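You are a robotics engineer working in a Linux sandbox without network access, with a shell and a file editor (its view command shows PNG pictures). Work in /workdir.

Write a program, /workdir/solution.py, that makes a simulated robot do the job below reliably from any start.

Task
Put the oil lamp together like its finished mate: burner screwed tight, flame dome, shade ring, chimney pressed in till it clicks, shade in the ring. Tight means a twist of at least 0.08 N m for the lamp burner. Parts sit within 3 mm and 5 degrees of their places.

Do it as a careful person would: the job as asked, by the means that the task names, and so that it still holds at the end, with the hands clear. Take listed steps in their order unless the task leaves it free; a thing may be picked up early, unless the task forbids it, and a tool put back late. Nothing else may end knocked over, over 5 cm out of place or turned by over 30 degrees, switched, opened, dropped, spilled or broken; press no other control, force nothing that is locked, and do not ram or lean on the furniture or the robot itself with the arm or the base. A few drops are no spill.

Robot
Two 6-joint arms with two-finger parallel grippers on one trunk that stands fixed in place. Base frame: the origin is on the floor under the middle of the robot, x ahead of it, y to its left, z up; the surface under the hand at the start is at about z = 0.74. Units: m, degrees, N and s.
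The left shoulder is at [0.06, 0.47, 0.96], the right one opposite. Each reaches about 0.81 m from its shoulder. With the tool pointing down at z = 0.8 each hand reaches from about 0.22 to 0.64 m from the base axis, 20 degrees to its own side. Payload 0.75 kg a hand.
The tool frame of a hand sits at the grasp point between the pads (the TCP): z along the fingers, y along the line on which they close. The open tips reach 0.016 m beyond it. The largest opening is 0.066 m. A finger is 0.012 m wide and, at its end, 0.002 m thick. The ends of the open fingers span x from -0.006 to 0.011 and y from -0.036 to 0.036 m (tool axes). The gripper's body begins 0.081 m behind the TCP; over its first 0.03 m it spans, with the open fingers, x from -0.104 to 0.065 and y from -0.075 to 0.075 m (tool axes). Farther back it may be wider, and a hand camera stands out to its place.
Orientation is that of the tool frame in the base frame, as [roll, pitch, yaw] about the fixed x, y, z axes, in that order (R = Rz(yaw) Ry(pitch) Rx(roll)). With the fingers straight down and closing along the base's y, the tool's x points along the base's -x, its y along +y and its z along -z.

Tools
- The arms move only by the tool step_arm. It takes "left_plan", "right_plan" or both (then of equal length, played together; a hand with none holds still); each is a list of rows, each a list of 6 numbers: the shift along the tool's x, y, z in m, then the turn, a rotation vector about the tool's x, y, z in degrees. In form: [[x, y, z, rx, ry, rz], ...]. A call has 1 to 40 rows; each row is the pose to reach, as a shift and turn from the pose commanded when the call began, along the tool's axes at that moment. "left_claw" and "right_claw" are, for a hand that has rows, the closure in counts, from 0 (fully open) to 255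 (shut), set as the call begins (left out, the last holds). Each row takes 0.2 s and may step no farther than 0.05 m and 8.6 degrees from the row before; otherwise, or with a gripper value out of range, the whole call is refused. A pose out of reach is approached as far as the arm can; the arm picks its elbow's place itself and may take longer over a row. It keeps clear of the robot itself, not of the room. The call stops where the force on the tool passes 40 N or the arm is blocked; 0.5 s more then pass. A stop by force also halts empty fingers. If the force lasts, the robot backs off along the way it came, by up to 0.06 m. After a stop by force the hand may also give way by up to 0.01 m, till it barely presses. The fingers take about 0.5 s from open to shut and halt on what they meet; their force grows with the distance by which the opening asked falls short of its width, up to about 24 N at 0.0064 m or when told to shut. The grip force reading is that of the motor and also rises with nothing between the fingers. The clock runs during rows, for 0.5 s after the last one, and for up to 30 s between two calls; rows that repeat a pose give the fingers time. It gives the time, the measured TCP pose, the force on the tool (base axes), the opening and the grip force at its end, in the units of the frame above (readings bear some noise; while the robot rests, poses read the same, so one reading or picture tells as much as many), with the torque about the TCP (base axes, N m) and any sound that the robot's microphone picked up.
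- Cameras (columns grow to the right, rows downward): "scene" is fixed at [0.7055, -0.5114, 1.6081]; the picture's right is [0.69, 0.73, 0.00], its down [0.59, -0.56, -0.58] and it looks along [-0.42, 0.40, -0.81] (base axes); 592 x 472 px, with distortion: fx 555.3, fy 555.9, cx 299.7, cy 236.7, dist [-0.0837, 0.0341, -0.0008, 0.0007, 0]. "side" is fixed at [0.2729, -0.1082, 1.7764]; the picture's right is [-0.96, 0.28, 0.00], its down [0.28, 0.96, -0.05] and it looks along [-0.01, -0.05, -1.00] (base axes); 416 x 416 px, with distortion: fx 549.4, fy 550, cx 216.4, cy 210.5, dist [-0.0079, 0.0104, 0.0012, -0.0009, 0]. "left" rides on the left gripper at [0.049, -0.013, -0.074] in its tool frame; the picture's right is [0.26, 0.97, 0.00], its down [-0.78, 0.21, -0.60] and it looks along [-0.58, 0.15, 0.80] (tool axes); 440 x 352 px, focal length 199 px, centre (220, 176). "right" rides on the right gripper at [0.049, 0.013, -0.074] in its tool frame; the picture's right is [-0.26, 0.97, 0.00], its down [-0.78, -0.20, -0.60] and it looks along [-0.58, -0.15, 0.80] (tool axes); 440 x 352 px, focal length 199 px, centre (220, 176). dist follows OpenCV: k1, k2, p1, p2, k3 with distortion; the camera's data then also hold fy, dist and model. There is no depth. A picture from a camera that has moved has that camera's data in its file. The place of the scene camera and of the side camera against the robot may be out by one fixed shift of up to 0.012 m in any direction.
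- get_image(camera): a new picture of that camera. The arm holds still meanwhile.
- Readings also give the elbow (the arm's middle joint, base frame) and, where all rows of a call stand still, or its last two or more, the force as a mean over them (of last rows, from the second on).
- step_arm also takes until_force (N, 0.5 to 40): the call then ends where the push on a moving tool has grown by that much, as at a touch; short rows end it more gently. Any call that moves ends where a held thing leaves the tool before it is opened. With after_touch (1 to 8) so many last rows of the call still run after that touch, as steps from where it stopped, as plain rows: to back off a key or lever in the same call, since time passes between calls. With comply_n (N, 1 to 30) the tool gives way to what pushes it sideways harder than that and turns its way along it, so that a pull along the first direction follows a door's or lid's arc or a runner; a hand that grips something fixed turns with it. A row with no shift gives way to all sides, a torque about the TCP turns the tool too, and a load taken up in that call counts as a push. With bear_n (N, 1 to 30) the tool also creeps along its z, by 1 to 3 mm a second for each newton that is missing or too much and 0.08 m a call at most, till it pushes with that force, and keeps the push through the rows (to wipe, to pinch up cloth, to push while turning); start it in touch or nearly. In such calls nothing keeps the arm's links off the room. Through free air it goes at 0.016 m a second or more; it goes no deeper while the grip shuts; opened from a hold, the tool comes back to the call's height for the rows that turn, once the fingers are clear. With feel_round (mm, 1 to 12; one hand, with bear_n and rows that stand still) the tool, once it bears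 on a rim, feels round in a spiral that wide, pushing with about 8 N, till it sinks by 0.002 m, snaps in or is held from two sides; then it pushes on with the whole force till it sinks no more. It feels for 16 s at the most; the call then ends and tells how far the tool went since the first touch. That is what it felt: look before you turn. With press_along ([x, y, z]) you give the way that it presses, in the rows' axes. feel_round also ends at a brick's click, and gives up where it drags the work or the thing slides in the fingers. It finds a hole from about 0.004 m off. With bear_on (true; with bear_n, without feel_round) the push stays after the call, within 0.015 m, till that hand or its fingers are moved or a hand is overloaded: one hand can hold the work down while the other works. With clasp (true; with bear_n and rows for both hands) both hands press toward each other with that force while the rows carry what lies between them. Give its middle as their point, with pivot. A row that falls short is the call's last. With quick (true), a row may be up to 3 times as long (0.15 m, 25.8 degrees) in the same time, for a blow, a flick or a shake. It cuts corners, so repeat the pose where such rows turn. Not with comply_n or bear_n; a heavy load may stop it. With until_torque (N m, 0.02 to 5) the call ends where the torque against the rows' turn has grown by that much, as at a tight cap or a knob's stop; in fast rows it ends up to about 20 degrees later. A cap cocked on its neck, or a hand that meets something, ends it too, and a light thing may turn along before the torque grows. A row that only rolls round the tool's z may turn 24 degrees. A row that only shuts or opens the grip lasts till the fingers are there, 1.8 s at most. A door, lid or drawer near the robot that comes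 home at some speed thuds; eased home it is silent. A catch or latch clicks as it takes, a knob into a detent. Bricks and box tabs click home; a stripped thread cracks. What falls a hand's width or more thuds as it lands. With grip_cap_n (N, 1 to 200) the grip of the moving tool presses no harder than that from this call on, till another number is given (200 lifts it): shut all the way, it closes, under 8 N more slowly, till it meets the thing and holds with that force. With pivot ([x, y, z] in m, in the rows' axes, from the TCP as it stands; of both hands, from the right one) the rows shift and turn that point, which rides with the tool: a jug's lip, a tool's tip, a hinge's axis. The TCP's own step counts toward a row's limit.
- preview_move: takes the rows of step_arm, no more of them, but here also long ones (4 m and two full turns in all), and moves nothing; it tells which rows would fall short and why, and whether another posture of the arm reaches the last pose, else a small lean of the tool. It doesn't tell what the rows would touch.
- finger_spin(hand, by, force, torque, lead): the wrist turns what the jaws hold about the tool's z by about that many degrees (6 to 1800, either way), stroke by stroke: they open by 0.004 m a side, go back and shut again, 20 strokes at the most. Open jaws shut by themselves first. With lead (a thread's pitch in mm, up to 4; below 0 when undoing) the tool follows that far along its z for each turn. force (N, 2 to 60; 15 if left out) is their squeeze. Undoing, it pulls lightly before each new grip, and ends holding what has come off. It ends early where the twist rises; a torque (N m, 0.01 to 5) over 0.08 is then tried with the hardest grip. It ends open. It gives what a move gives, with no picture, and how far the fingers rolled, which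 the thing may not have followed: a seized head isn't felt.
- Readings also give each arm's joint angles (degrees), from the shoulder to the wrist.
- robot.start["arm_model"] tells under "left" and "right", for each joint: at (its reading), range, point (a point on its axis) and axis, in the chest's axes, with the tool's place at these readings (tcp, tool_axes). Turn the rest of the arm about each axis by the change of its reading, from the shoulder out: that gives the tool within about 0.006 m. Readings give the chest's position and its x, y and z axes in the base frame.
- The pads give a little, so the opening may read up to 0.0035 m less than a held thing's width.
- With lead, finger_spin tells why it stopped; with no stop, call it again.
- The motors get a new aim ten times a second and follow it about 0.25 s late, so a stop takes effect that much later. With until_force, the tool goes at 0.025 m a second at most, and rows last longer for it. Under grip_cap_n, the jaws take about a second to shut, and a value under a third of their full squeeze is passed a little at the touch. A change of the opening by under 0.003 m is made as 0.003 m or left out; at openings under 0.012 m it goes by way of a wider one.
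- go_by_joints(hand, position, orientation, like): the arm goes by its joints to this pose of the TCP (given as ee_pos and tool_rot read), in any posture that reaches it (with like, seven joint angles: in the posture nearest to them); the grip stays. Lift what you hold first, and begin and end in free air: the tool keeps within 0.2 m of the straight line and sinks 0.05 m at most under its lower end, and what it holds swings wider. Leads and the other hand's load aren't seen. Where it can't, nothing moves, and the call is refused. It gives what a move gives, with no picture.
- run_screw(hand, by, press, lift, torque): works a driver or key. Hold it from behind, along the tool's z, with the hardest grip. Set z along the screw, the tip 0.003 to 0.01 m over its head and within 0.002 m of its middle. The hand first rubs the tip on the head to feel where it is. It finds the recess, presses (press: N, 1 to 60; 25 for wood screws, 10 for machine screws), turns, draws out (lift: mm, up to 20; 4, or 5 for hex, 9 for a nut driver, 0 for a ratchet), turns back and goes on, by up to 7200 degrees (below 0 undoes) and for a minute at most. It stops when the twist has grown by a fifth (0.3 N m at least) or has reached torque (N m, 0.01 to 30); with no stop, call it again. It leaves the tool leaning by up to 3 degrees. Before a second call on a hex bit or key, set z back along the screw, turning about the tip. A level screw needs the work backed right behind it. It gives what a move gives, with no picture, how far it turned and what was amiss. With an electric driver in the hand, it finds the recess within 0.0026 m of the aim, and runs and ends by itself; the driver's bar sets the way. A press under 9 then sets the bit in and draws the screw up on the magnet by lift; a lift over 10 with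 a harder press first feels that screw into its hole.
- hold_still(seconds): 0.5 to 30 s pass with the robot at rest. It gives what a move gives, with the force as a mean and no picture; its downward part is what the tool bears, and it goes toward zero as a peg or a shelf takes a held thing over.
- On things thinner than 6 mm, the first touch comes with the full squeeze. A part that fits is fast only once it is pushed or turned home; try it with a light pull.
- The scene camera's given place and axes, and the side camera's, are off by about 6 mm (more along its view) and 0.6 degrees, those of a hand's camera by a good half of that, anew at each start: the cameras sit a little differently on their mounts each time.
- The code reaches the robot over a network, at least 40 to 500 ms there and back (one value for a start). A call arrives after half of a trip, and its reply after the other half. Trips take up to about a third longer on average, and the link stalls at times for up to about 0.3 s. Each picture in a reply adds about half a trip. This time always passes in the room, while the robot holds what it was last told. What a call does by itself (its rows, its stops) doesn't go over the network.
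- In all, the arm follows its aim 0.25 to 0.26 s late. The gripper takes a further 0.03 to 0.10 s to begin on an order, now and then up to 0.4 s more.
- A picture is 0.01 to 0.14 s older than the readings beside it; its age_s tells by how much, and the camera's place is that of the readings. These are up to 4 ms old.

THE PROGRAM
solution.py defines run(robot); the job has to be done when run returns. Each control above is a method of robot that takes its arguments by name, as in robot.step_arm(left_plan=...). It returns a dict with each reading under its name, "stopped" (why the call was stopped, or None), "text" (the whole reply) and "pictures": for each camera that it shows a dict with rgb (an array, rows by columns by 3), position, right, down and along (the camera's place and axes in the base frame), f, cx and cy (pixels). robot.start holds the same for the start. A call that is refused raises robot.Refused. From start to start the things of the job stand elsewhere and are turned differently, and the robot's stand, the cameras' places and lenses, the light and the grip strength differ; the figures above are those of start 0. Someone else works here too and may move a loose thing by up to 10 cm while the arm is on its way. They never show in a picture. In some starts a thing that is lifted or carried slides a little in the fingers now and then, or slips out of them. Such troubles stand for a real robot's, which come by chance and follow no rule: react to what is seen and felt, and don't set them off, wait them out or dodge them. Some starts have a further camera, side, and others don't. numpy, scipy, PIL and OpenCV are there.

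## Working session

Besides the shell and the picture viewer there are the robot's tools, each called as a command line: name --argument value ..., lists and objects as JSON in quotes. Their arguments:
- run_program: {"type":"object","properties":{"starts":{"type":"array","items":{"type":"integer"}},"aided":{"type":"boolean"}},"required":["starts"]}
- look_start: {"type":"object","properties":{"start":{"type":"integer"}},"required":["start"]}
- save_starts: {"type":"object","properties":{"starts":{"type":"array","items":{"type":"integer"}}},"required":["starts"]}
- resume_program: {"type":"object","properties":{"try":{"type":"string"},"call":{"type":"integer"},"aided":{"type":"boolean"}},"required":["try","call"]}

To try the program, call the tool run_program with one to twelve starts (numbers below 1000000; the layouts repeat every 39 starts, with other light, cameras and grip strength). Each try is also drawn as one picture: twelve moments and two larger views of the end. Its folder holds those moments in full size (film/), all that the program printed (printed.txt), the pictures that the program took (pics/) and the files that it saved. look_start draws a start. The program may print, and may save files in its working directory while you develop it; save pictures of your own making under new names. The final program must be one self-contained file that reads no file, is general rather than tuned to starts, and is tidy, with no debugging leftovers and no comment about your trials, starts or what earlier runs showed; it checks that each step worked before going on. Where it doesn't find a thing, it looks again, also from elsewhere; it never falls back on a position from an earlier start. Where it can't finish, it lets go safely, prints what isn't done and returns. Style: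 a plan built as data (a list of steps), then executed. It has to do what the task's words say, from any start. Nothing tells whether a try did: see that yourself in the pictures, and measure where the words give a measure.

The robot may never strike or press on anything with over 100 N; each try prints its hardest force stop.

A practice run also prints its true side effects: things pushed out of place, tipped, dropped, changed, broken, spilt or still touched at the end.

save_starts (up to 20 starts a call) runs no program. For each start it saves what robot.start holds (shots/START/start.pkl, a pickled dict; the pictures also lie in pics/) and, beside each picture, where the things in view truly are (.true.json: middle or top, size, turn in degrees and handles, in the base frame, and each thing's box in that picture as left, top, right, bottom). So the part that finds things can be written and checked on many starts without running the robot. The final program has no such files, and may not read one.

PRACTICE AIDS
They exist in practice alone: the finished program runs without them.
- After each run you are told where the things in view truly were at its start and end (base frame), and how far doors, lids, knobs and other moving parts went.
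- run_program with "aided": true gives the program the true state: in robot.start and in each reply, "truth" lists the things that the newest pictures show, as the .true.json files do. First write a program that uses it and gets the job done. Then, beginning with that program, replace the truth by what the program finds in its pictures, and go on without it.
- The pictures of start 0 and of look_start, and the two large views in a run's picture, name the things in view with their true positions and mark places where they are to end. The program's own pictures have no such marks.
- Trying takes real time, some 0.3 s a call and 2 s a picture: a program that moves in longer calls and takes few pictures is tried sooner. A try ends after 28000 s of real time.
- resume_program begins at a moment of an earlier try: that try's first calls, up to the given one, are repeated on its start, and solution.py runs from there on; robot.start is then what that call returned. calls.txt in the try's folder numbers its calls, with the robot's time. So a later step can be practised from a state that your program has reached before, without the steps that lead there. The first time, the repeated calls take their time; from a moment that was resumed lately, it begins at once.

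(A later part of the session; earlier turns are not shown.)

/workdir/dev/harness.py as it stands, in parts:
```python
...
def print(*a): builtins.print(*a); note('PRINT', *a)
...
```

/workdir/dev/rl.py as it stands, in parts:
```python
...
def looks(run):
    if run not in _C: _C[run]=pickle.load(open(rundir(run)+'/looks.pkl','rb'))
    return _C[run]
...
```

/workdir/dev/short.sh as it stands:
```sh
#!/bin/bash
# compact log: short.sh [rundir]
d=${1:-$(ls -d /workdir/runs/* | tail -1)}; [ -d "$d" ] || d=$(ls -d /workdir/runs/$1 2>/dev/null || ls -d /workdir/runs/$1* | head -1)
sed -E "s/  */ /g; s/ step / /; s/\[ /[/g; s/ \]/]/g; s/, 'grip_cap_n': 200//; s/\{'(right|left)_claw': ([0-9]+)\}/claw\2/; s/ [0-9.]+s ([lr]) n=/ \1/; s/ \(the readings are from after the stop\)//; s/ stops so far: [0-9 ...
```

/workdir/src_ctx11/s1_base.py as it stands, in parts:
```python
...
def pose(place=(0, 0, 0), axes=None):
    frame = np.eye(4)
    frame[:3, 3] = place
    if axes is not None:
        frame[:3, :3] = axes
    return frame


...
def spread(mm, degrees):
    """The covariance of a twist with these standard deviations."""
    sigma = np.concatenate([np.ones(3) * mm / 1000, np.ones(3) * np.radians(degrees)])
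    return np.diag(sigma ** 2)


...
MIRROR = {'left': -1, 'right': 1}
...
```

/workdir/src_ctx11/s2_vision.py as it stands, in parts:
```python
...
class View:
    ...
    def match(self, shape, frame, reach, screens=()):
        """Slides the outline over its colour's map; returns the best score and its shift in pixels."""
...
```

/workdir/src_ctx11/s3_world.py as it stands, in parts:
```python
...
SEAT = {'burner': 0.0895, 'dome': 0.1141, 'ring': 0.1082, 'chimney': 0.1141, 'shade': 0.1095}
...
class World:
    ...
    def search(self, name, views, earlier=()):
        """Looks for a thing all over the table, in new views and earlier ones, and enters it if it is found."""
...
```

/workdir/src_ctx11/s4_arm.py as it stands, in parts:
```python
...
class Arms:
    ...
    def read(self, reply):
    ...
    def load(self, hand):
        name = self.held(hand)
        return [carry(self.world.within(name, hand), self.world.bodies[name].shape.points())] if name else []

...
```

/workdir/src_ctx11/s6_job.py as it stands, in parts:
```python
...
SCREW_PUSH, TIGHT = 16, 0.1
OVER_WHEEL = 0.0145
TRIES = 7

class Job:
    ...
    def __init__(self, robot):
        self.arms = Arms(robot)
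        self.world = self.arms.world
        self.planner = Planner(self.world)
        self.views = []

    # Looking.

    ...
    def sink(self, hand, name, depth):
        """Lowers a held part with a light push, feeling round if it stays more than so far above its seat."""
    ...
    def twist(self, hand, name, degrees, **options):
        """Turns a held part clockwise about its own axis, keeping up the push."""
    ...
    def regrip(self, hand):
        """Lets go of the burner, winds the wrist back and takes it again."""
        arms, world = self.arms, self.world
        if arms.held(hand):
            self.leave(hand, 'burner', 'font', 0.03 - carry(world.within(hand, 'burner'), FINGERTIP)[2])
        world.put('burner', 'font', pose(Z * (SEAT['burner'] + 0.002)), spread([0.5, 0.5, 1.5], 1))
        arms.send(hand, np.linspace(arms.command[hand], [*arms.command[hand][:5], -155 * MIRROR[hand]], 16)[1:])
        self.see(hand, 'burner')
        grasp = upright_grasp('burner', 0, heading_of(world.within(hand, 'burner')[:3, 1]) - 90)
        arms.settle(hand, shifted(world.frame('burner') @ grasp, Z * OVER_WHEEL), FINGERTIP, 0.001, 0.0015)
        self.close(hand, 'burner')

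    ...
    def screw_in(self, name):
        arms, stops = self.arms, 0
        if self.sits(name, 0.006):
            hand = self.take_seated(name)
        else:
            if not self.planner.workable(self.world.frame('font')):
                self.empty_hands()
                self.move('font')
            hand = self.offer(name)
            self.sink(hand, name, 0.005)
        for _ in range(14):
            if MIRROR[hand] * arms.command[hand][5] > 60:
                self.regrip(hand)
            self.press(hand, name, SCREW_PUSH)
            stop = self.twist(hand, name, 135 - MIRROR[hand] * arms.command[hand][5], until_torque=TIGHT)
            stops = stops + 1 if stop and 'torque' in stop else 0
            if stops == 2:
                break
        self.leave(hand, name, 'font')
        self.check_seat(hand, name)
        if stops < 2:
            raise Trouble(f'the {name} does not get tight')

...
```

run_program --starts '[132,125,127,122,128,126]' --aided true

```text
start 132: the program ran to its end; ended at 549 s after 292 calls; force stops 0; side effects: none; picture: runs/057_start132/film.png
truly, at the start (base frame, m): china lamp font middle [0.398, -0.087, 0.788], turned 80.0 degrees; flame dome middle [0.203, -0.233, 0.753], turned -118.0 degrees; shade ring middle [0.487, 0.078, 0.744], turned -90.0 degrees; lamp shade middle [0.466, -0.297, 0.774], turned 66.0 degrees; lamp burner middle [0.357, 0.13, 0.76], turned -128.0 degrees; lamp chimney middle [0.26, -0.122, 0.76], turned -74.0 degrees; cracked idler wheel middle [0.348, 0.345, 0.745], turned -90.0 degrees; new idler wheel middle [0.258, 0.35, 0.745], turned -90.0 degrees; green scrap tray middle [0.463, 0.325, 0.751], turned -90.0 degrees; finished oil lamp middle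 [0.648, -0.02, 0.851], turned -120.0 degrees
truly, at the end (base frame, m): china lamp font middle [0.401, -0.091, 0.788], turned 87.0 degrees; flame dome middle [0.4, -0.09, 0.868], turned 107.0 degrees; shade ring middle [0.401, -0.091, 0.853], turned -175.0 degrees; lamp shade middle [0.401, -0.09, 0.885], turned 115.0 degrees; lamp burner middle [0.4, -0.096, 0.849], turned -94.0 degrees; lamp chimney middle [0.401, -0.091, 0.908], turned -88.0 degrees; new idler wheel middle [0.258, 0.35, 0.745], turned -90.0 degrees; portable record player middle [0.378, 0.54, 0.796], turned -90.0 degrees; cracked idler wheel middle [0.348, 0.345, 0.745], turned -90.0 degrees; green scrap tray middle [0.463, 0.325, 0.751], turned -90.0 degrees
Trouble when I came to set the shade ring on the burner: the ring is not where it was.
The lamp is put together.

start 125: the program ran to its end; ended at 543 s after 314 calls; force stops 0; side effects: none; picture: runs/057_start125/film.png
truly, at the start (base frame, m): china lamp font middle [0.276, -0.07, 0.788], turned -52.0 degrees; flame dome middle [0.296, -0.169, 0.753], turned -91.0 degrees; shade ring middle [0.43, 0.066, 0.744], turned 109.0 degrees; lamp shade middle [0.297, -0.321, 0.774], turned 139.0 degrees; lamp burner middle [0.424, -0.197, 0.76], turned -24.0 degrees; lamp chimney middle [0.416, -0.089, 0.76], turned 38.0 degrees; new idler wheel middle [0.258, 0.3, 0.745], turned -90.0 degrees; cracked idler wheel middle [0.348, 0.295, 0.745], turned -90.0 degrees; finished oil lamp middle [0.648, -0.07, 0.851], turned -120.0 degrees; green scrap tray middle [0.463, 0.275, 0.751], turned -90.0 degrees
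truly, at the end (base frame, m): china lamp font middle [0.264, -0.073, 0.788], turned -71.0 degrees; flame dome middle [0.263, -0.074, 0.868], turned -178.0 degrees; shade ring middle [0.263, -0.073, 0.853], turned 108.0 degrees; lamp shade middle [0.264, -0.073, 0.885], turned 124.0 degrees; lamp burner middle [0.268, -0.072, 0.849], turned 14.0 degrees; lamp chimney middle [0.264, -0.073, 0.908], turned 165.0 degrees; portable record player middle [0.378, 0.49, 0.796], turned -90.0 degrees; new idler wheel middle [0.258, 0.3, 0.745], turned -90.0 degrees; cracked idler wheel middle [0.348, 0.295, 0.745], turned -90.0 degrees; green scrap tray middle [0.463, 0.275, 0.751], turned -90.0 degrees
Trouble when I came to screw the burner tight: the burner is not between the fingers.
Trouble when I came to screw the burner tight: the burner is not between the fingers.
Trouble when I came to screw the burner tight: the burner is not between the fingers.
Trouble when I came to screw the burner tight: the burner is not between the fingers.
Trouble when I came to screw the burner tight: the burner is not between the fingers.
Trouble when I came to press the chimney in till it clicks: the chimney is not where it was.
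The lamp is put together.

start 127: the program ran to its end; ended at 492 s after 281 calls; force stops 0; side effects: none; picture: runs/057_start127/film.png
truly, at the start (base frame, m): china lamp font middle [0.385, -0.041, 0.788], turned 100.0 degrees; flame dome middle [0.461, 0.096, 0.753], turned 98.0 degrees; shade ring middle [0.383, 0.219, 0.744], turned 4.0 degrees; lamp shade middle [0.288, -0.203, 0.774], turned -153.0 degrees; lamp burner middle [0.235, 0.042, 0.76], turned 135.0 degrees; lamp chimney middle [0.434, -0.263, 0.76], turned -78.0 degrees; cracked idler wheel middle [0.348, 0.395, 0.745], turned -90.0 degrees; green scrap tray middle [0.463, 0.375, 0.751], turned -90.0 degrees; new idler wheel middle [0.258, 0.4, 0.745], turned -90.0 degrees; tent card middle [0.628, 0.15, 0.765], turned -90.0 degrees; finished oil lamp middle [0.648, 0.03, 0.851], turned -120.0 degrees
truly, at the end (base frame, m): china lamp font middle [0.383, -0.033, 0.788], turned 84.0 degrees; flame dome middle [0.383, -0.032, 0.868], turned 80.0 degrees; shade ring middle [0.383, -0.033, 0.853], turned 5.0 degrees; lamp shade middle [0.382, -0.032, 0.885], turned 163.0 degrees; lamp burner middle [0.382, -0.028, 0.849], turned 95.0 degrees; lamp chimney middle [0.383, -0.033, 0.908], turned -26.0 degrees; new idler wheel middle [0.258, 0.4, 0.745], turned -90.0 degrees; cracked idler wheel middle [0.348, 0.395, 0.745], turned -90.0 degrees; portable record player middle [0.378, 0.59, 0.796], turned -90.0 degrees; green scrap tray middle [0.463, 0.375, 0.751], turned -90.0 degrees; turntable platter middle [0.318, 0.818, 0.76], turned -90.0 degrees
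Trouble when I came to press the chimney in till it clicks: the chimney is not where it was.
The lamp is put together.

start 122: the program ran to its end; ended at 685 s after 317 calls; force stops 0; side effects: none; picture: runs/057_start122/film.png
truly, at the start (base frame, m): china lamp font middle [0.468, -0.117, 0.788], turned -90.0 degrees; flame dome middle [0.529, 0.029, 0.753], turned 158.0 degrees; shade ring middle [0.489, 0.143, 0.744], turned -96.0 degrees; lamp shade middle [0.38, -0.236, 0.774], turned -160.0 degrees; lamp burner middle [0.611, -0.09, 0.76], turned -68.0 degrees; lamp chimney middle [0.578, -0.255, 0.76], turned -42.0 degrees; new idler wheel middle [0.358, 0.4, 0.745], turned -90.0 degrees; cracked idler wheel middle [0.448, 0.395, 0.745], turned -90.0 degrees; green scrap tray middle [0.563, 0.375, 0.751], turned -90.0 degrees; finished oil lamp middle [0.748, 0.03, 0.851], turned -120.0 degrees
truly, at the end (base frame, m): china lamp font middle [0.349, -0.065, 0.788], turned -88.0 degrees; flame dome middle [0.349, -0.065, 0.868], turned 135.0 degrees; shade ring middle [0.349, -0.066, 0.853], turned -124.0 degrees; lamp shade middle [0.35, -0.064, 0.885], turned -174.0 degrees; lamp burner middle [0.354, -0.065, 0.849], turned 2.0 degrees; lamp chimney middle [0.349, -0.065, 0.908], turned 11.0 degrees; new idler wheel middle [0.358, 0.4, 0.745], turned -90.0 degrees; cracked idler wheel middle [0.448, 0.395, 0.745], turned -90.0 degrees
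Trouble when I came to stand the font within reach: the font is not between the fingers.
The lamp is put together.

start 128: the program ran to its end; ended at 647 s after 328 calls; force stops 0; side effects: none; picture: runs/057_start128/film.png
truly, at the start (base frame, m): china lamp font middle [0.503, -0.01, 0.788], turned -90.0 degrees; flame dome middle [0.617, -0.041, 0.753], turned 61.0 degrees; shade ring middle [0.433, 0.116, 0.744], turned 20.0 degrees; lamp shade middle [0.361, -0.268, 0.774], turned 69.0 degrees; lamp burner middle [0.311, 0.058, 0.76], turned -115.0 degrees; lamp chimney middle [0.563, -0.142, 0.76], turned -32.0 degrees; new idler wheel middle [0.358, 0.35, 0.745], turned -90.0 degrees; cracked idler wheel middle [0.448, 0.345, 0.745], turned -90.0 degrees; green scrap tray middle [0.563, 0.325, 0.751], turned -90.0 degrees
truly, at the end (base frame, m): china lamp font middle [0.505, -0.331, 0.788], turned -152.0 degrees; flame dome middle [0.505, -0.331, 0.868], turned 0.0 degrees; shade ring middle [0.506, -0.331, 0.853], turned -47.0 degrees; lamp shade middle [0.504, -0.332, 0.885], turned 24.0 degrees; lamp burner middle [0.51, -0.332, 0.849], turned -1.0 degrees; lamp chimney middle [0.505, -0.331, 0.908], turned -30.0 degrees; new idler wheel middle [0.358, 0.35, 0.745], turned -90.0 degrees; portable record player middle [0.478, 0.54, 0.796], turned -90.0 degrees; cracked idler wheel middle [0.448, 0.345, 0.745], turned -90.0 degrees
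The lamp is put together.

start 126: the program ran to its end; ended at 631 s after 278 calls; force stops 0; side effects: none; picture: runs/057_start126/film.png
truly, at the start (base frame, m): china lamp font middle [0.35, -0.1, 0.788], turned 177.0 degrees; flame dome middle [0.479, -0.103, 0.753], turned -128.0 degrees; shade ring middle [0.335, 0.163, 0.744], turned 79.0 degrees; lamp shade middle [0.385, -0.251, 0.774], turned -143.0 degrees; lamp burner middle [0.354, 0.039, 0.76], turned 48.0 degrees; lamp chimney middle [0.518, -0.189, 0.76], turned 23.0 degrees; green scrap tray middle [0.463, 0.375, 0.751], turned -90.0 degrees; cracked idler wheel middle [0.348, 0.395, 0.745], turned -90.0 degrees; finished oil lamp middle [0.648, 0.03, 0.851], turned -120.0 degrees; tent card middle [0.628, 0.15, 0.765], turned -90.0 degrees; new idler wheel middle [0.258, 0.4, 0.745], turned -90.0 degrees
truly, at the end (base frame, m): china lamp font middle [0.354, -0.103, 0.788], turned 171.0 degrees; flame dome middle [0.354, -0.103, 0.868], turned -173.0 degrees; shade ring middle [0.354, -0.102, 0.853], turned -20.0 degrees; lamp shade middle [0.354, -0.102, 0.885], turned -141.0 degrees; lamp burner middle [0.355, -0.098, 0.849], turned 78.0 degrees; lamp chimney middle [0.354, -0.103, 0.908], turned -43.0 degrees; new idler wheel middle [0.258, 0.4, 0.745], turned -90.0 degrees; cracked idler wheel middle [0.348, 0.395, 0.745], turned -90.0 degrees; portable record player middle [0.378, 0.59, 0.796], turned -90.0 degrees; green scrap tray middle [0.463, 0.375, 0.751], turned -90.0 degrees
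Trouble when I came to set the shade ring on the burner: the ring does not go down onto its seat.
Trouble when I came to set the shade in the ring: the shade has been moved.
The lamp is put together.
```

```bash
cd /workdir; bash dev/short.sh runs/057_start125 | cut -c1-230 | awk '/STEP screw/,/STEP set the flame/' | grep -vE "^ settle|^ press" | head -170
```

```text
STEP screw the burner tight
>> pick burner ('right',0.39,0,[37.0,31.0,92.0,-0.0,58.0,7.0])
#10 r3 claw0 [302.1 -228.7 1068.2] g65.9
#11 r14 [426.5 -193.1 828.3] g65.9
fingers right True [-3.86 -1.92 2.21]
#12 look right ma:0.94/1.0/0 bu:0.91/1.0/2 ch:0.83/0.5/6 | err bu[0.2 -1.2 0.] ch[0.2 -2. 0.5]
turn burner 0.35 0.0 -27 -24.0
>> pick burner ('right',0.45,0,[37.0,30.0,92.0,-0.0,57.0,34.0])
#13 r3 claw0 [426.7 -193. 828.2] g65.9
#14 r5 [425.2 -193.1 828.1] g65.9
#15 look right ma:0.93/0.5/0 bu:0.89/1.0/2 ch:0.97/0.5/5 | err bu[0.2 -1.2 0.] ch[0.2 -1.7 0.5]
#16 r7 [424. -193.4 804.5] g65.9
#17 look right ma:0.93/0.5/1 bu:0.91/1.0/4 ch:0.98/0.2/0 | err bu[0.3 -1. 0.] ch[0.3 -1.4 0.5]
#18 r8 [423.5 -192.5 763.9] g65.9
#19 look right bu:0.77/1.0/1 ma:0.88/0.3/1 ch:0.97/0.2/0 | err bu[0. -1.2 0.] ch[0. -1.6 0.5]
#20 r3 claw255 [423.6 -192.7 763.7] g46.4
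#21 look right bu:0.93/0.7/0 ch:0.95/0.2/1 | err bu[-0.3 -1.1 -0.2]t0.7/0 ch[-0. -1.7 0.5]
#22 r9 [424.1 -192.7 803.9] g46.4
#23 look right bu:0.92/0.8/0 | err bu[0.1 -0.6 0.1]t0.8/0
#24 r17 [276.7 -63.2 889.1] g46.4
#25 look right fo:0.99/0.6/1 bu:0.87/0.8/0 ri:0.93/1.0/2 do:0.83/0.6/0 ch!:0.06/0.6/-1 | err fo[0.2 0.1 0.] do[0.2 0.5 0.5] ri[0.8 -1.1 0.5] bu[1.1 0.2 -0.6]t0.3/1
#26 look scene ms:0.82/0.9/0 ma:0.93/0.8/1 fo:0.89/1.0/0 ri:0.92/1.0/1 sh:0.94/1.0/0 bu:0.72/0.3/0 ch!:0.11/1.0/-1 do:0.94/1.0/0 | err fo[0.1 0.2 0.] do[0.1 0.6 0.5] ri[0.7 -1. 0.5] sh[-0.5 0.6 0.6] bu[0.9 0.4 -0.5]t0.3/1
#27 look side ms:0.94/0.6/1 ma:0.96/0.6/1 sh:1.00/1.0/1 ri:0.98/1.0/1 ch!:0.00/0.9/-1 | err ri[0.7 -1. 0.5] sh[-0.5 0.6 0.6]
search chimney ['right','scene','side'] True [1.38 1.37 1.37] ([0.439,-0.114,0.761],97) true tilt 97 
>> align right burner 0.011
#29 r8 [277.3 -63.1 863.9] g46.4
#30 look right ch:0.97/0.7/0 fo:0.98/0.6/0 bu:0.88/0.8/0 ri:0.92/0.9/1 do:0.90/0.5/0 ch:0.98/0.6/1 | err fo[0.1 0.2 0.] do[0.2 0.4 0.5] ri[0.9 -0.8 0.5] bu[0.5 -0.3 -0.7]t0.3/1 ch[-0.4 -0.6 0.5]
#31 r5 [278.4 -65.2 860.5] g46.4
#32 r7 [278. -64.5 862.7] g46.2
#33 look right fo:0.99/0.6/0 bu:0.91/0.7/0 ri:0.94/0.9/1 do:0.91/0.6/0 ch:0.97/0.6/0 | err fo[0.1 0.4 0.] do[0.1 0.5 0.5] ri[1. -0.5 0.5] bu[-0. 0.6 -0.9]t0.2/1 ch[-0.4 -0.4 0.5]
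MARK offered burner 33
>> sink right burner 0.005
#34 r5 [278.2 -63.1 855.3] g46.2
 misfit [0.05 1.05 3.29] 0.0
#35 r5 [278.3 -63.1 855.1] g46.2
#36 r18 {'until_torque': 0.1} [277.2 -71.4 853.1] g45.4
>> regrip right
>> leave right burner font 0.021528211521306195
#37 r5 [277.1 -71.4 853.1] g45.2
#38 r3 claw0 [277.1 -71.7 852.2] g65.9
#39 r7 [277.4 -70.9 873.4] g65.9
#40 r15 [277.4 -69.7 877.] g65.9
#41 look right fo:0.94/0.8/1 bu:0.77/1.0/3 do:0.84/0.5/4 | err fo[-0.1 -0.3 0.] do[-0.1 1.1 0.5] bu[-0.2 -0. -0.6]t0.9/0
#42 r6 [273.4 -68. 870.] g65.9
#43 r5 [272.6 -69.3 868.8] g65.9
#44 r3 claw255 [272.7 -69.5 868.7] g39.3
#45 r5 [272.9 -69.8 868.6] g39.3
#46 r37 {'until_torque': 0.1} [277.2 -71. 865.9] g39.3
>> regrip right
>> leave right burner font 0.008396560283454705
#47 r5 [277.1 -71. 865.9] g39.3
#48 r3 claw0 [277.1 -71.3 865.4] g65.9
#49 r5 [277.7 -70.7 875.1] g65.9
#50 r15 [277.3 -70.8 877.1] g65.9
#51 look right fo:0.87/0.8/0 bu:0.78/1.0/2 do:0.82/0.6/0 | err fo[-0.1 -0.4 0.] do[-0.1 1.1 0.5] bu[0.2 -0.1 -0.6]t0.8/0
#52 r6 [272.9 -68.2 869.2] g65.9
#53 r3 [272.8 -68.3 868.5] g65.9
#54 r3 claw255 [272.4 -69. 867.9] g39.3
#55 r5 [273.1 -69.8 867.2] g39.5
#56 r37 {'until_torque': 0.1} [276.2 -71.9 863.5] g39.3
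>> regrip right
>> leave right burner font 0.007973866676543026
#57 r5 [276. -71.9 863.6] g39.3
#58 r3 claw0 [273.1 -69.7 865.2] g65.7
#59 r5 [275.9 -70.8 873.3] g65.9
#60 r15 [276.6 -70.2 876.3] g65.9
#61 look right fo:0.91/0.8/3 bu:0.75/1.0/2 do:0.83/0.6/0 | err fo[-1.2 -0.1 0.] do[-0. 1.4 0.5] bu[-1. 0.3 -0.8]t0.9/0
#62 r6 [268.6 -70.8 867.3] g65.9
#63 r3 claw255 [268.8 -71.5 866.2] g39.1
#64 r5 [268.6 -72. 863.7] g39.1
#65 r37 {'until_torque': 0.1} [273. -74.9 862.4] g39.1
>> regrip right
>> leave right burner font 0.0082877880079896
#66 r5 [273. -74.8 862.5] g39.1
#67 r3 claw0 [270.5 -73.7 864.1] g65.7
#68 r5 [271. -73.3 871.7] g65.9
#69 r15 [273.1 -73.5 876.] g65.9
#70 look right fo:0.91/0.7/2 bu:0.79/1.0/7 do:0.84/0.7/0 | err fo[-0.5 0.3 0.] do[-0. 1.3 0.5] bu[0.3 -0.3 2.1]t1.8/0
#71 r5 [272.2 -69.6 868.3] g65.9
#72 r5 [272.6 -69.8 868.2] g65.9
#73 r3 claw255 [272.9 -70.4 868.5] g10.6
PRINT Trouble when I came to screw the burner tight: the burner is not between the fingers.
>> recover
#74 r3 claw31 [273.4 -70.7 868.4] g57.6
#75 r9 [272.7 -69.7 919.7] g57.6
#76 look right fo:0.81/1.0/2 sh:0.86/0.2/0 do:0.84/1.0/1 | err fo[0.7 0.4 0.] do[-0.1 1.3 0.5] sh[-0.9 1.2 0.6]
search burner ['right'] False [-0.05 -0.06 -0.07] true tilt 0 [(-0.05,115),(-0.06,50),(-0.07,115),(-0.08,115)]
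search_lamp burner True [0.9 0.9 0.89] [-1.19 -0.13 1.3] 2.3035946976667074
>> take_seated burner
#77 r3 claw0 [272.9 -69. 921.] g65.5
#78 r3 [272. -70.6 888.5] g65.5
>> regrip right
#79 r15 [271.3 -70.6 885.2] g65.5
#80 look right fo:0.95/0.7/0 bu:0.81/1.0/5 do:0.82/0.7/0 | err fo[0.6 0.3 0.] do[-0.1 1.3 0.5] bu[0.4 0.7 2.1]t1.6/0
#81 r7 [271.8 -70.8 868.3] g65.5
#82 r3 claw255 [273.1 -71.5 867.9] g38.8
#83 r5 [273.3 -71.7 867.8] g38.8
#84 r38 {'until_torque': 0.1} [273.2 -63.5 867.5] g24.9 stopped in row 14 (right hand): the held thing left the tool
PRINT Trouble when I came to screw the burner tight: the burner is not between the fingers.
>> recover
#85 r3 claw31 [272.8 -63.4 868.3] g57.8
#86 r9 [273.7 -61.7 927.5] g57.8
#87 look right fo:0.90/1.0/7 ri:0.93/0.9/16 ch:0.99/0.1/4 | err fo[3.3 0.6 0.] ri[1.7 0.4 0.5] ch[-0.5 0.3 0.5]
search burner ['right'] False [0.07 -0.04 -0.1] true tilt 0 [(0.07,115),(-0.04,115),(-0.1,115),(-0.12,115),(-0.12,115),(-0.12,50)]
search_lamp burner True [0.92 0.92 0.91] [-1.56 0.15 0.23] 1.6164004947591133
>> take_seated burner
#88 r3 claw0 [273.9 -61.6 928.9] g65.7
#89 188.1s go_b r n=0 [273.9 -61.6 929.1] g65.7
#90 r6 [268.9 -66.5 889.] g65.7
>> regrip right
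#91 r15 [267.2 -67.5 884.9] g65.7
#92 look right fo:0.90/0.8/1 bu:0.82/1.0/7 do:0.85/0.7/1 | err fo[3.1 0.4 0.] do[3. 2.3 0.5] bu[3. 1. 1.9]t1.6/0
#93 r7 [266.3 -71. 868.3] g65.7
#94 r3 claw255 [265.9 -70.4 868.1] g10.4
PRINT Trouble when I came to screw the burner tight: the burner is not between the fingers.
>> recover
#95 r3 claw31 [266.5 -70.9 867.2] g58.3
#96 r10 [266.9 -71.6 917.1] g58.3
#97 look right fo:0.83/1.0/6 sh:0.85/0.2/5 do:0.89/1.0/2 | err fo[4.6 -0.4 0.] do[2.2 1.7 0.5] sh[-0.2 1.6 0.6]
search burner ['right'] False [-0.04 -0.06 -0.08] true tilt 0 [(-0.04,50),(-0.06,115),(-0.08,115)]
search_lamp burner True [0.95 0.94 0.94] [-1.88 0.32 0.97] 2.1201702352596317
>> take_seated burner
#98 r3 claw0 [267.4 -71. 919.5] g65.9
#99 r3 [266.3 -69.1 888.3] g65.9
>> regrip right
#100 r15 [265. -70. 885.] g65.9
#101 look right fo:0.90/0.8/4 bu:0.80/1.0/10 do:0.82/0.8/1 | err fo[4.5 -0.6 0.] do[2.3 1.3 0.5] bu[4.4 -0.8 2.]t1.6/0
#102 r7 [263.1 -70. 868.3] g65.9
#103 r3 claw255 [263.3 -70.2 868.] g10.4
PRINT Trouble when I came to screw the burner tight: the burner is not between the fingers.
>> recover
#104 r3 claw31 [263.3 -70.3 867.5] g57.6
#105 r10 [263.7 -71. 918.3] g57.6
#106 look right fo:0.82/1.0/2 sh:0.85/0.2/1 do:0.84/1.0/1 | err fo[4.4 -0.5 0.] do[2.3 1.2 0.5] sh[-0.1 1.4 0.6]
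search burner ['right'] False [-0.07 -0.08] true tilt 0 [(-0.07,115),(-0.08,115)]
search_lamp burner True [0.91 0.91 0.9] [-0.86 0.09 1.18] 2.239898659132633
>> take_seated burner
#107 r3 claw0 [264.1 -70.8 920.3] g65.9
#108 r3 [264.2 -69. 888.3] g65.9
>> regrip right
#109 r15 [264. -69.5 886.7] g65.9
#110 look right fo:0.93/0.7/0 bu:0.78/1.0/7 do:0.82/0.8/1 | err fo[4.3 -0.6 0.] do[2.5 1. 0.5] bu[4.6 -0.8 2.]t1.7/0
#111 r7 [263.9 -70.3 868.5] g65.9
#112 r3 claw255 [264.8 -70.8 868.] g10.4
PRINT Trouble when I came to screw the burner tight: the burner is not between the fingers.
>> recover
#113 r3 claw31 [264. -70.8 868.1] g58.0
#114 r10 [264.8 -70.9 918.8] g58.0
#115 look right fo:0.80/1.0/1 sh:0.84/0.2/0 do:0.83/1.0/0 | err fo[4.3 -0.6 0.] do[2.4 1. 0.5] sh[-0.1 1.4 0.6]
search burner ['right'] False [-0.07 -0.09] true tilt 0 [(-0.07,50),(-0.09,115)]
search_lamp burner True [0.93 0.93 0.93] [-1.02 -0.17 0.81] 2.4492622637713626
>> take_seated burner
#116 r3 claw0 [265. -70.5 920.9] g65.9
#117 r3 [264.7 -70.9 889.3] g65.9
>> regrip right
#118 r15 [262.9 -70.4 885.7] g65.9
#119 look right fo:0.95/0.7/1 bu:0.79/1.0/7 do:0.86/0.8/0 | err fo[4.2 -0.7 0.] do[2.5 1. 0.5] bu[4.6 -0. 2.1]t1.7/0
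#120 r7 [263.5 -70.7 868.8] g65.9
#121 r2 [263.4 -71. 867.1] g65.9
#122 r3 claw255 [263.7 -71.3 866.6] g39.1
#123 r5 [263.8 -71.9 865.5] g39.1
#124 r38 {'until_torque': 0.1} [261.3 -72.5 861.8] g39.3 stopped in row 3 (right hand): the torque grew by the amount asked
#125 r5 [261.6 -72.6 861.8] g39.1
#126 r36 {'until_torque': 0.1} [260.1 -72.1 861.9] g39.1 stopped in row 3 (right hand): the torque grew by the amount asked
>> leave right burner font
#127 r5 [259.8 -72.6 861.9] g39.1
#128 r3 claw0 [260.1 -72.4 862.4] g65.9
#129 r8 [262. -70.2 900.9] g65.9
#130 look right fo:0.93/0.9/2 sh:0.98/0.2/0 bu:0.84/1.0/4 do:0.86/1.0/0 | err fo[3.4 -0.5 0.] do[2.3 0.8 0.5] sh[-0.1 1.4 0.6] bu[3.1 -0.3 0.8]t3.0/0
 seat burner [0. 0. 0.]
```

```bash
cd /workdir; cat > dev/regrips.py <<'E'
import sys,glob,re,pickle,numpy as np
rows=[]
for d in sorted(sum([glob.glob(f'/workdir/runs/{p}_*') for p in sys.argv[1:]],[])):
    try: L=open(d+'/log.txt').read().split('\n')
    except: continue
    try: looks,calls=pickle.load(open(d+'/looks.pkl','rb'))
    except Exception as e: continue
    tz={}
    for c in calls:
        for t in c[3].get('truth',[]):
            if t['name']=='lamp burner': tz[c[0]]=t['centre'][2]
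    out=[]; i=0
    for i,l in enumerate(L):
        if l.startswith('>> regrip'):
            err=None;n=None;gap=None;st=None
            for m in L[i+1:i+25]:
                g=re.match(r'#(\d+) look (left|right).*bu\[\s*(\S+)\s+(\S+)\s+(\S+?)\s*\]t',m)
                if g and err is None: n=int(g[1]); err=float(g[5])
                g=re.match(r'\s+settle \[\s*(\S+)\s+(\S+)\s+(\S+?)\s*\]',m)
                if g: st=float(g[3])
                if "claw': 255" in m: gap=float(re.search(r'gap (\S+)',m)[1]); break
            if err is not None and gap and st is not None: out.append(f"{tz.get(n,0)*1e3-849:.0f}/{err:+.1f}/{st:+.1f}/{gap:.0f}"); rows.append((len(out),tz.get(n,0)*1e3-849,err,st,gap))
    if out: print(d[14:],*out)
r=np.array(rows)
for k in range(1,8):
    s=r[r[:,0]==k]
    if len(s): print(k,len(s),'true',s[:,1].mean().round(1),s[:,1].std().round(1),'err',s[:,2].mean().round(1),s[:,2].std().round(1),'settle',s[:,3].mean().round(1),s[:,3].std().round(1),'miss',(s[:,4]<35).sum())
E
ls runs | cut -c1-3 | sort | uniq -c | tail -22 | tr '\n' ' '; python3 dev/regrips.py 044 045 046 047 049 057
```

```text
      4 036      12 037       6 038      12 039       6 040       5 041       6 042       6 043      12 044       1 045       6 046       1 047      12 048      10 049      12 050       1 051       1 052       1 053       1 054       1 055       1 056       6 057 044_start100 3/+0.1/+1.4/39 2/-0.1/+0.9/39 1/+0.0/+0.1/39 0/+0.4/+1.5/39
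044_start101 3/+0.1/+0.2/39 2/+0.2/-0.1/39 1/-0.3/+1.4/39
044_start102 4/-1.0/-1.6/39 3/-0.5/+0.5/39 1/+0.3/+1.6/39 0/+0.3/+1.6/39
044_start103 4/-0.4/+0.7/39 3/-0.4/+0.9/39 1/+1.5/-1.5/39 0/+2.0/+0.8/39
044_start104 3/+0.0/+1.1/39 2/+0.7/+1.2/39 1/+0.3/+1.8/39 0/+0.5/+0.7/39
044_start105 4/-0.5/+1.8/39 3/-0.5/+0.1/39 1/+0.8/+1.1/39 0/+0.9/+1.2/39
044_start106 4/-0.9/+1.0/39 3/-0.8/-0.0/39 2/-0.8/+0.3/39 0/+0.0/+1.5/39
044_start107 4/-0.4/+0.8/39 3/-0.4/+0.6/39 1/+0.8/+1.0/39 0/+0.8/+0.3/39
044_start108 4/-0.8/+1.0/39 2/+0.3/+1.6/39 1/+0.2/-1.1/39 0/+1.2/+0.7/39
044_start109 4/-0.8/+1.2/39 3/-0.5/-0.9/39 1/+0.5/+1.3/39 0/+0.6/-1.6/39
044_start110 3/-0.4/+0.8/39 2/+0.1/+1.3/39 1/-0.4/+1.1/39 0/+0.9/-0.3/39
044_start111 4/-0.9/-0.7/39 3/-0.8/+1.6/39 2/-0.9/+1.6/39 0/+0.5/+0.9/39
046_start100 3/-0.2/+1.0/39 2/-0.1/+1.7/39 1/-0.1/-1.3/39 0/+1.0/+0.3/39
046_start111 4/-1.0/+0.8/39 3/-0.8/-0.4/39 2/-0.6/+1.4/39 0/+0.3/+1.1/39
046_start12 3/+0.4/+1.0/39 2/-0.1/-0.0/39 1/+1.6/-0.8/39 0/+0.6/+0.8/40
046_start33 3/+0.0/-1.1/39 2/+0.1/+0.7/40 1/+0.2/+1.4/39 0/+0.6/+1.0/39
046_start5 3/+0.1/-0.1/40 2/+0.1/-0.1/39 1/+0.1/+0.9/39 0/+0.5/-0.5/40
046_start9 4/+0.3/+0.9/39 3/+0.0/+1.6/39 1/+0.2/+1.0/39 0/+0.3/+0.7/39
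049_start10 4/-0.7/+0.8/39 3/-0.5/+1.3/39 2/-0.4/+1.4/39 0/+0.5/-0.1/39
049_start108 4/-0.7/-0.9/39 2/+0.4/+1.6/39 1/+0.3/+1.0/39 0/+1.9/+0.9/39
049_start120 4/-0.9/-0.6/40 3/-1.0/+1.6/39 1/+0.2/+1.4/39 0/+0.6/+0.5/40
049_start122 3/-0.1/+2.0/39 2/+0.2/+1.2/39 1/-0.2/+1.4/39 0/+0.7/+0.6/39
049_start17 4/-1.2/+1.3/40 2/-0.0/+1.4/39 1/+0.0/+1.3/39 0/+1.6/+0.6/11
049_start21 3/+0.2/+0.8/39 2/+0.4/+0.1/39 1/+0.6/+1.4/39 0/+1.1/-0.5/40
049_start23 3/-0.2/+0.2/39 2/+1.0/+1.4/39 1/+0.0/+1.3/39 0/+0.4/+0.4/39
049_start27 4/-0.2/-0.4/39 2/+1.0/+0.1/39 1/+0.9/+1.3/39 0/+1.4/+1.2/39
049_start5 4/-0.6/+0.9/39 3/-0.7/-0.3/39 1/+0.3/+1.1/39 0/+0.6/+0.4/39
049_start7 4/-1.1/+0.3/39 2/+0.1/+0.9/39 1/+0.0/-1.2/39 0/+0.5/+0.6/39
057_start122 4/-1.0/+1.3/39 3/-0.5/+0.7/39 1/+0.2/+1.1/39 0/+1.4/-0.3/39
057_start125 4/-0.6/+0.1/39 3/-0.6/+1.0/39 2/-0.8/+1.2/39 0/+2.1/+1.3/11 0/+2.1/+1.2/39 0/+1.9/+1.4/10 0/+2.0/+1.6/10 0/+2.0/+1.4/10 0/+2.1/-0.0/39
057_start126 4/-0.3/+0.8/39 3/-0.0/-0.2/39 2/+0.0/+0.9/39 0/+1.1/+1.5/39
057_start127 4/-0.9/+1.3/39 3/-0.8/+0.3/39 1/+0.4/-0.1/40 0/+1.7/+1.4/39
057_start128 4/-0.2/-0.0/39 3/-0.2/+1.4/39 2/-0.2/-0.4/39 0/+1.0/+0.9/39
057_start132 4/-0.0/-0.6/39 3/+0.1/+0.7/39 2/-0.3/-1.5/39 0/+0.8/+1.0/40
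1 34 true 3.7 0.5 err -0.4 0.4 settle 0.5 0.8 miss 0
2 34 true 2.5 0.5 err -0.1 0.5 settle 0.7 0.7 miss 0
3 34 true 1.2 0.4 err 0.1 0.6 settle 0.7 1.0 miss 0
4 33 true 0.0 0.0 err 0.9 0.5 settle 0.6 0.7 miss 2
5 1 true 0.0 0.0 err 2.1 0.0 settle 1.2 0.0 miss 0
6 1 true 0.0 0.0 err 1.9 0.0 settle 1.4 0.0 miss 1
7 1 true 0.0 0.0 err 2.0 0.0 settle 1.6 0.0 miss 1
```

```bash
cd /workdir; python3 - <<'E'
p='src/s6_job.py'; s=open(p).read()
def rep(a,b):
    global s
    assert s.count(a)==1,a; s=s.replace(a,b)
rep("OVER_WHEEL = 0.0145\n","THREAD, PITCH = 0.0043, 0.0015\nOVER_WHEEL = 0.014\n")
rep("        self.views = []\n\n    # Looking.","        self.views, self.thread_left = [], THREAD\n\n    # Looking.")
rep("pose(Z * (SEAT['burner'] + 0.002)), spread([0.5, 0.5, 1.5], 1))","pose(Z * (SEAT['burner'] + self.thread_left)), spread([0.5, 0.5, 1.5], 1))")
rep("""            self.sink(hand, name, 0.005)
""","""            self.sink(hand, name, 0.005)
            self.thread_left = THREAD
""")
rep("""            stop = self.twist(hand, name, 135 - MIRROR[hand] * arms.command[hand][5], until_torque=TIGHT)
""","""            stroke = 135 - MIRROR[hand] * arms.command[hand][5]
            self.thread_left = max(self.thread_left - PITCH * stroke / 360, 0)
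            stop = self.twist(hand, name, stroke, until_torque=TIGHT)
""")
open(p,'w').write(s)
E
printf '\ndel PLAN[4:]\n' > dev/e17.py; python3 dev/mk.py e17.py; awk 'length>120' src/*.py
bash dev/short.sh runs/057_start126 | cut -c1-230 | awk '/STEP set the shade ring/,/STEP press/' | grep -vE "^ press" | sed -n '12,75p'
```

```text
#110 l9 [331. 164. 773.2] g62.0
#111 l5 [329.6 167.3 772.2] g62.0
 settle [-0.56 0.8 0.87] [0.67 0.03 0.33] q [58. 30. 110. -31. 41. 103.]
#112 look left ri:0.81/0.9/0 | err ri[-3.7 -0.9 0.5]
#113 l6 [330.4 166.3 757.6] g62.0
 settle [-0.53 -1.1 0.45] [0.18 0.21 -0.13] q [58. 32. 110. -32. 39. 104.]
#114 look left ri:0.81/0.8/0 | err ri[-3.7 -0.9 -0.5]
#115 l3 claw255 [331. 165.5 757.7] g46.5
#116 look left ri:0.84/0.7/0 | err ri[-4. -0.4 0.3]t0.2/0
#117 l10 [332.6 163. 796.7] g46.5
#118 look left ri:0.86/0.7/0 | err ri[-4.2 -0.4 -0.2]t0.2/0
#119 l31 [353. -100.8 917.8] g46.2
#120 look left ri:0.88/0.7/4 fo:0.97/0.2/2 bu:0.74/0.4/1 sh:0.96/0.5/0 do:0.94/0.5/3 ch:0.88/0.2/0 | err fo[-3.7 0.4 0.] do[-4.7 -0.4 -0.5]t0.1/0 ri[-4.9 -0.2 -0.5]t0.3/0 sh[-4.3 -0.3 0.6] bu[-3.8 0.3 1.2]t0.4/0 ch[-3.9 -0.8 0.5]
>> align left ring 0.025
#121 l8 [350.5 -99.1 895.2] g45.5
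 settle [-0.26 -0.89 -1.05] [0.04 0.25 0.13] q [63. 52. 42. 1. 67. -1.]
#122 look left ri:0.90/0.7/1 fo:0.96/0.3/2 bu:0.89/0.7/3 sh:0.80/0.2/0 do:0.86/0.7/2 | err fo[-3.9 0.5 0.] do[-4.9 -0.3 -0.5]t0.1/0 ri[-3.9 -0.3 -0.2]t0.1/0 sh[-4.6 -0.1 0.6] bu[-4.1 0.4 1.1]t0.4/0
>> align left ring 0.015
#123 l6 [350.8 -99.4 892.3] g45.5
#124 l5 [351. -98.5 880.2] g45.9
#125 l7 [349.8 -98.5 879.3] g45.9
#126 l7 [350.6 -97.9 877.5] g45.5
#127 l7 [350.5 -98.9 877.6] g45.5
#128 l7 [349.3 -97.9 875.8] g45.5
#129 l8 [349.4 -97.5 877.2] g45.5
#130 l7 [349.2 -98.1 878.4] g45.5
#131 l7 [350.1 -97.5 874.4] g45.5
#132 l8 [350.3 -98.9 884.8] g45.5
 settle [-0.03 -0.66 -0.27] [0.02 0.16 0.1] q [63. 52. 44. 1. 65. -1.]
#133 look left ri:0.89/0.7/17 fo:0.97/0.4/1 bu:0.89/0.7/1 sh:0.76/0.1/0 do:0.86/0.8/4 ch:0.87/0.1/1 | err fo[-4. 0.7 0.] do[-4. -0. -0.3]t0.1/0 ri[-4. 0.6 0.4]t2.0/4 sh[-4.7 -0.1 0.6] bu[-4.2 0.5 1.]t0.4/0 ch[-4.1 -0.2 0.5]
#134 l7 [350.4 -96. 877.] g45.2
#135 l9 [350.3 -96.9 881.7] g45.2
#136 l7 [349.7 -96.1 878.9] g45.2
#137 l7 [350.1 -96.1 879.9] g45.2
#138 l7 [350.6 -96.1 884.4] g45.2
 settle [0.11 1.08 -0.59] [0.29 0.16 0.03] q [63. 49. 49. 1. 61. -1.]
#139 look left ri:0.89/0.6/0 fo:0.97/0.3/0 bu:0.89/0.7/1 sh:0.58/0.2/0 do:0.86/0.7/3 ch:0.87/0.2/0 | err fo[-4. 0.7 0.] do[-4.1 1.1 -0.2]t0.1/0 ri[-4.5 -0.1 -0.]t6.6/7 sh[-4.7 -0.1 0.6] bu[-4.2 0.6 1.]t0.4/0 ch[-4.1 -0.1 0.5]
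#140 l8 [350.7 -94. 882.2] g45.2
#141 l7 [350.5 -94. 883.8] g45.2
#142 l4 [350.6 -94. 883.9] g45.2
 settle [-0.66 0.74 -1.11] [0.22 0.09 -0.1] q [62. 44. 60. 4. 48. -3.]
#143 look left ri:0.89/0.6/0 fo:0.95/0.3/0 bu:0.86/0.7/1 sh:0.90/0.2/0 do:0.83/0.7/1 | err fo[-4. 0.8 0.] do[-4.2 1.2 -0.2]t0.2/0 ri[-3.6 0.7 0.6]t0.2/0 sh[-4.7 -0.2 0.6] bu[-4.2 0.6 0.9]t0.4/0
#144 l4 [351.6 -95.4 884.7] g45.2
 settle [0.47 -0.75 -0.48] [-0.33 -0.12 0.15] q [62. 44. 60. 4. 48. -3.]
#145 look left ri:0.85/0.6/0 fo:0.94/0.3/1 bu:0.91/0.7/1 sh:0.84/0.2/0 do:0.90/0.7/1 | err fo[-4.1 0.8 0.] do[-4.2 1.2 -0.2]t0.2/0 ri[-4.7 -0. 0.3]t0.4/0 sh[-4.7 -0.2 0.6] bu[-4.2 0.6 0.9]t0.4/0
MARK offered ring 145
>> sink left ring 0
#146 l7 [353.1 -95.4 876.1] g45.2
 misfit [1.77 -1.25 6.3] 1.2
#147 look left ri:0.88/0.6/0 fo:0.93/0.3/1 bu:0.87/0.6/1 sh:0.89/0.2/0 do:0.84/0.9/0 | err fo[-4.1 0.8 0.] do[-4.3 1.2 -0.2]t0.2/0 ri[-4.3 0.7 -0.1]t1.0/1 sh[-4.7 -0.1 0.6] bu[-4.2 0.6 0.8]t0.3/0
#148 l15 [351.3 -95.1 876.4] g45.2
#149 l6 [351.7 -94.1 873.4] g45.2
 misfit [0.27 0.49 3.38] 0.4
#150 l14 [352.1 -96.3 876.4] g45.2
#151 l6 [352. -96.1 876.1] g45.2
 misfit [1.19 -1.77 6.23] 0.9
#152 l15 [353.2 -95.4 876.4] g45.2
#153 l6 [353.5 -95.7 876.2] g45.2
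 misfit [2.61 -1.31 6.43] 1.1
PRINT Trouble when I came to set the shade ring on the burner: the ring does not go down onto its seat.
>> recover
#154 l3 claw255 [353.5 -95.6 876.1] g45.2
#155 l9 [351.8 -98.6 926.4] g45.2
#156 look left ri:0.86/0.7/2 fo:1.00/0.2/1 bu:0.87/0.7/1 sh:0.91/0.5/0 do:0.87/0.5/0 ch:0.67/0.4/1 | err fo[-4.1 0.7 0.] do[-5.3 1.2 -0.2]t0.2/0 ri[-4.9 -0.2 0.6]t0.4/0 sh[-4.9 -0.1 0.6] bu[-4.1 0.5 0.8]t0.3/0 ch[-4.4 0.1 0.5]
```

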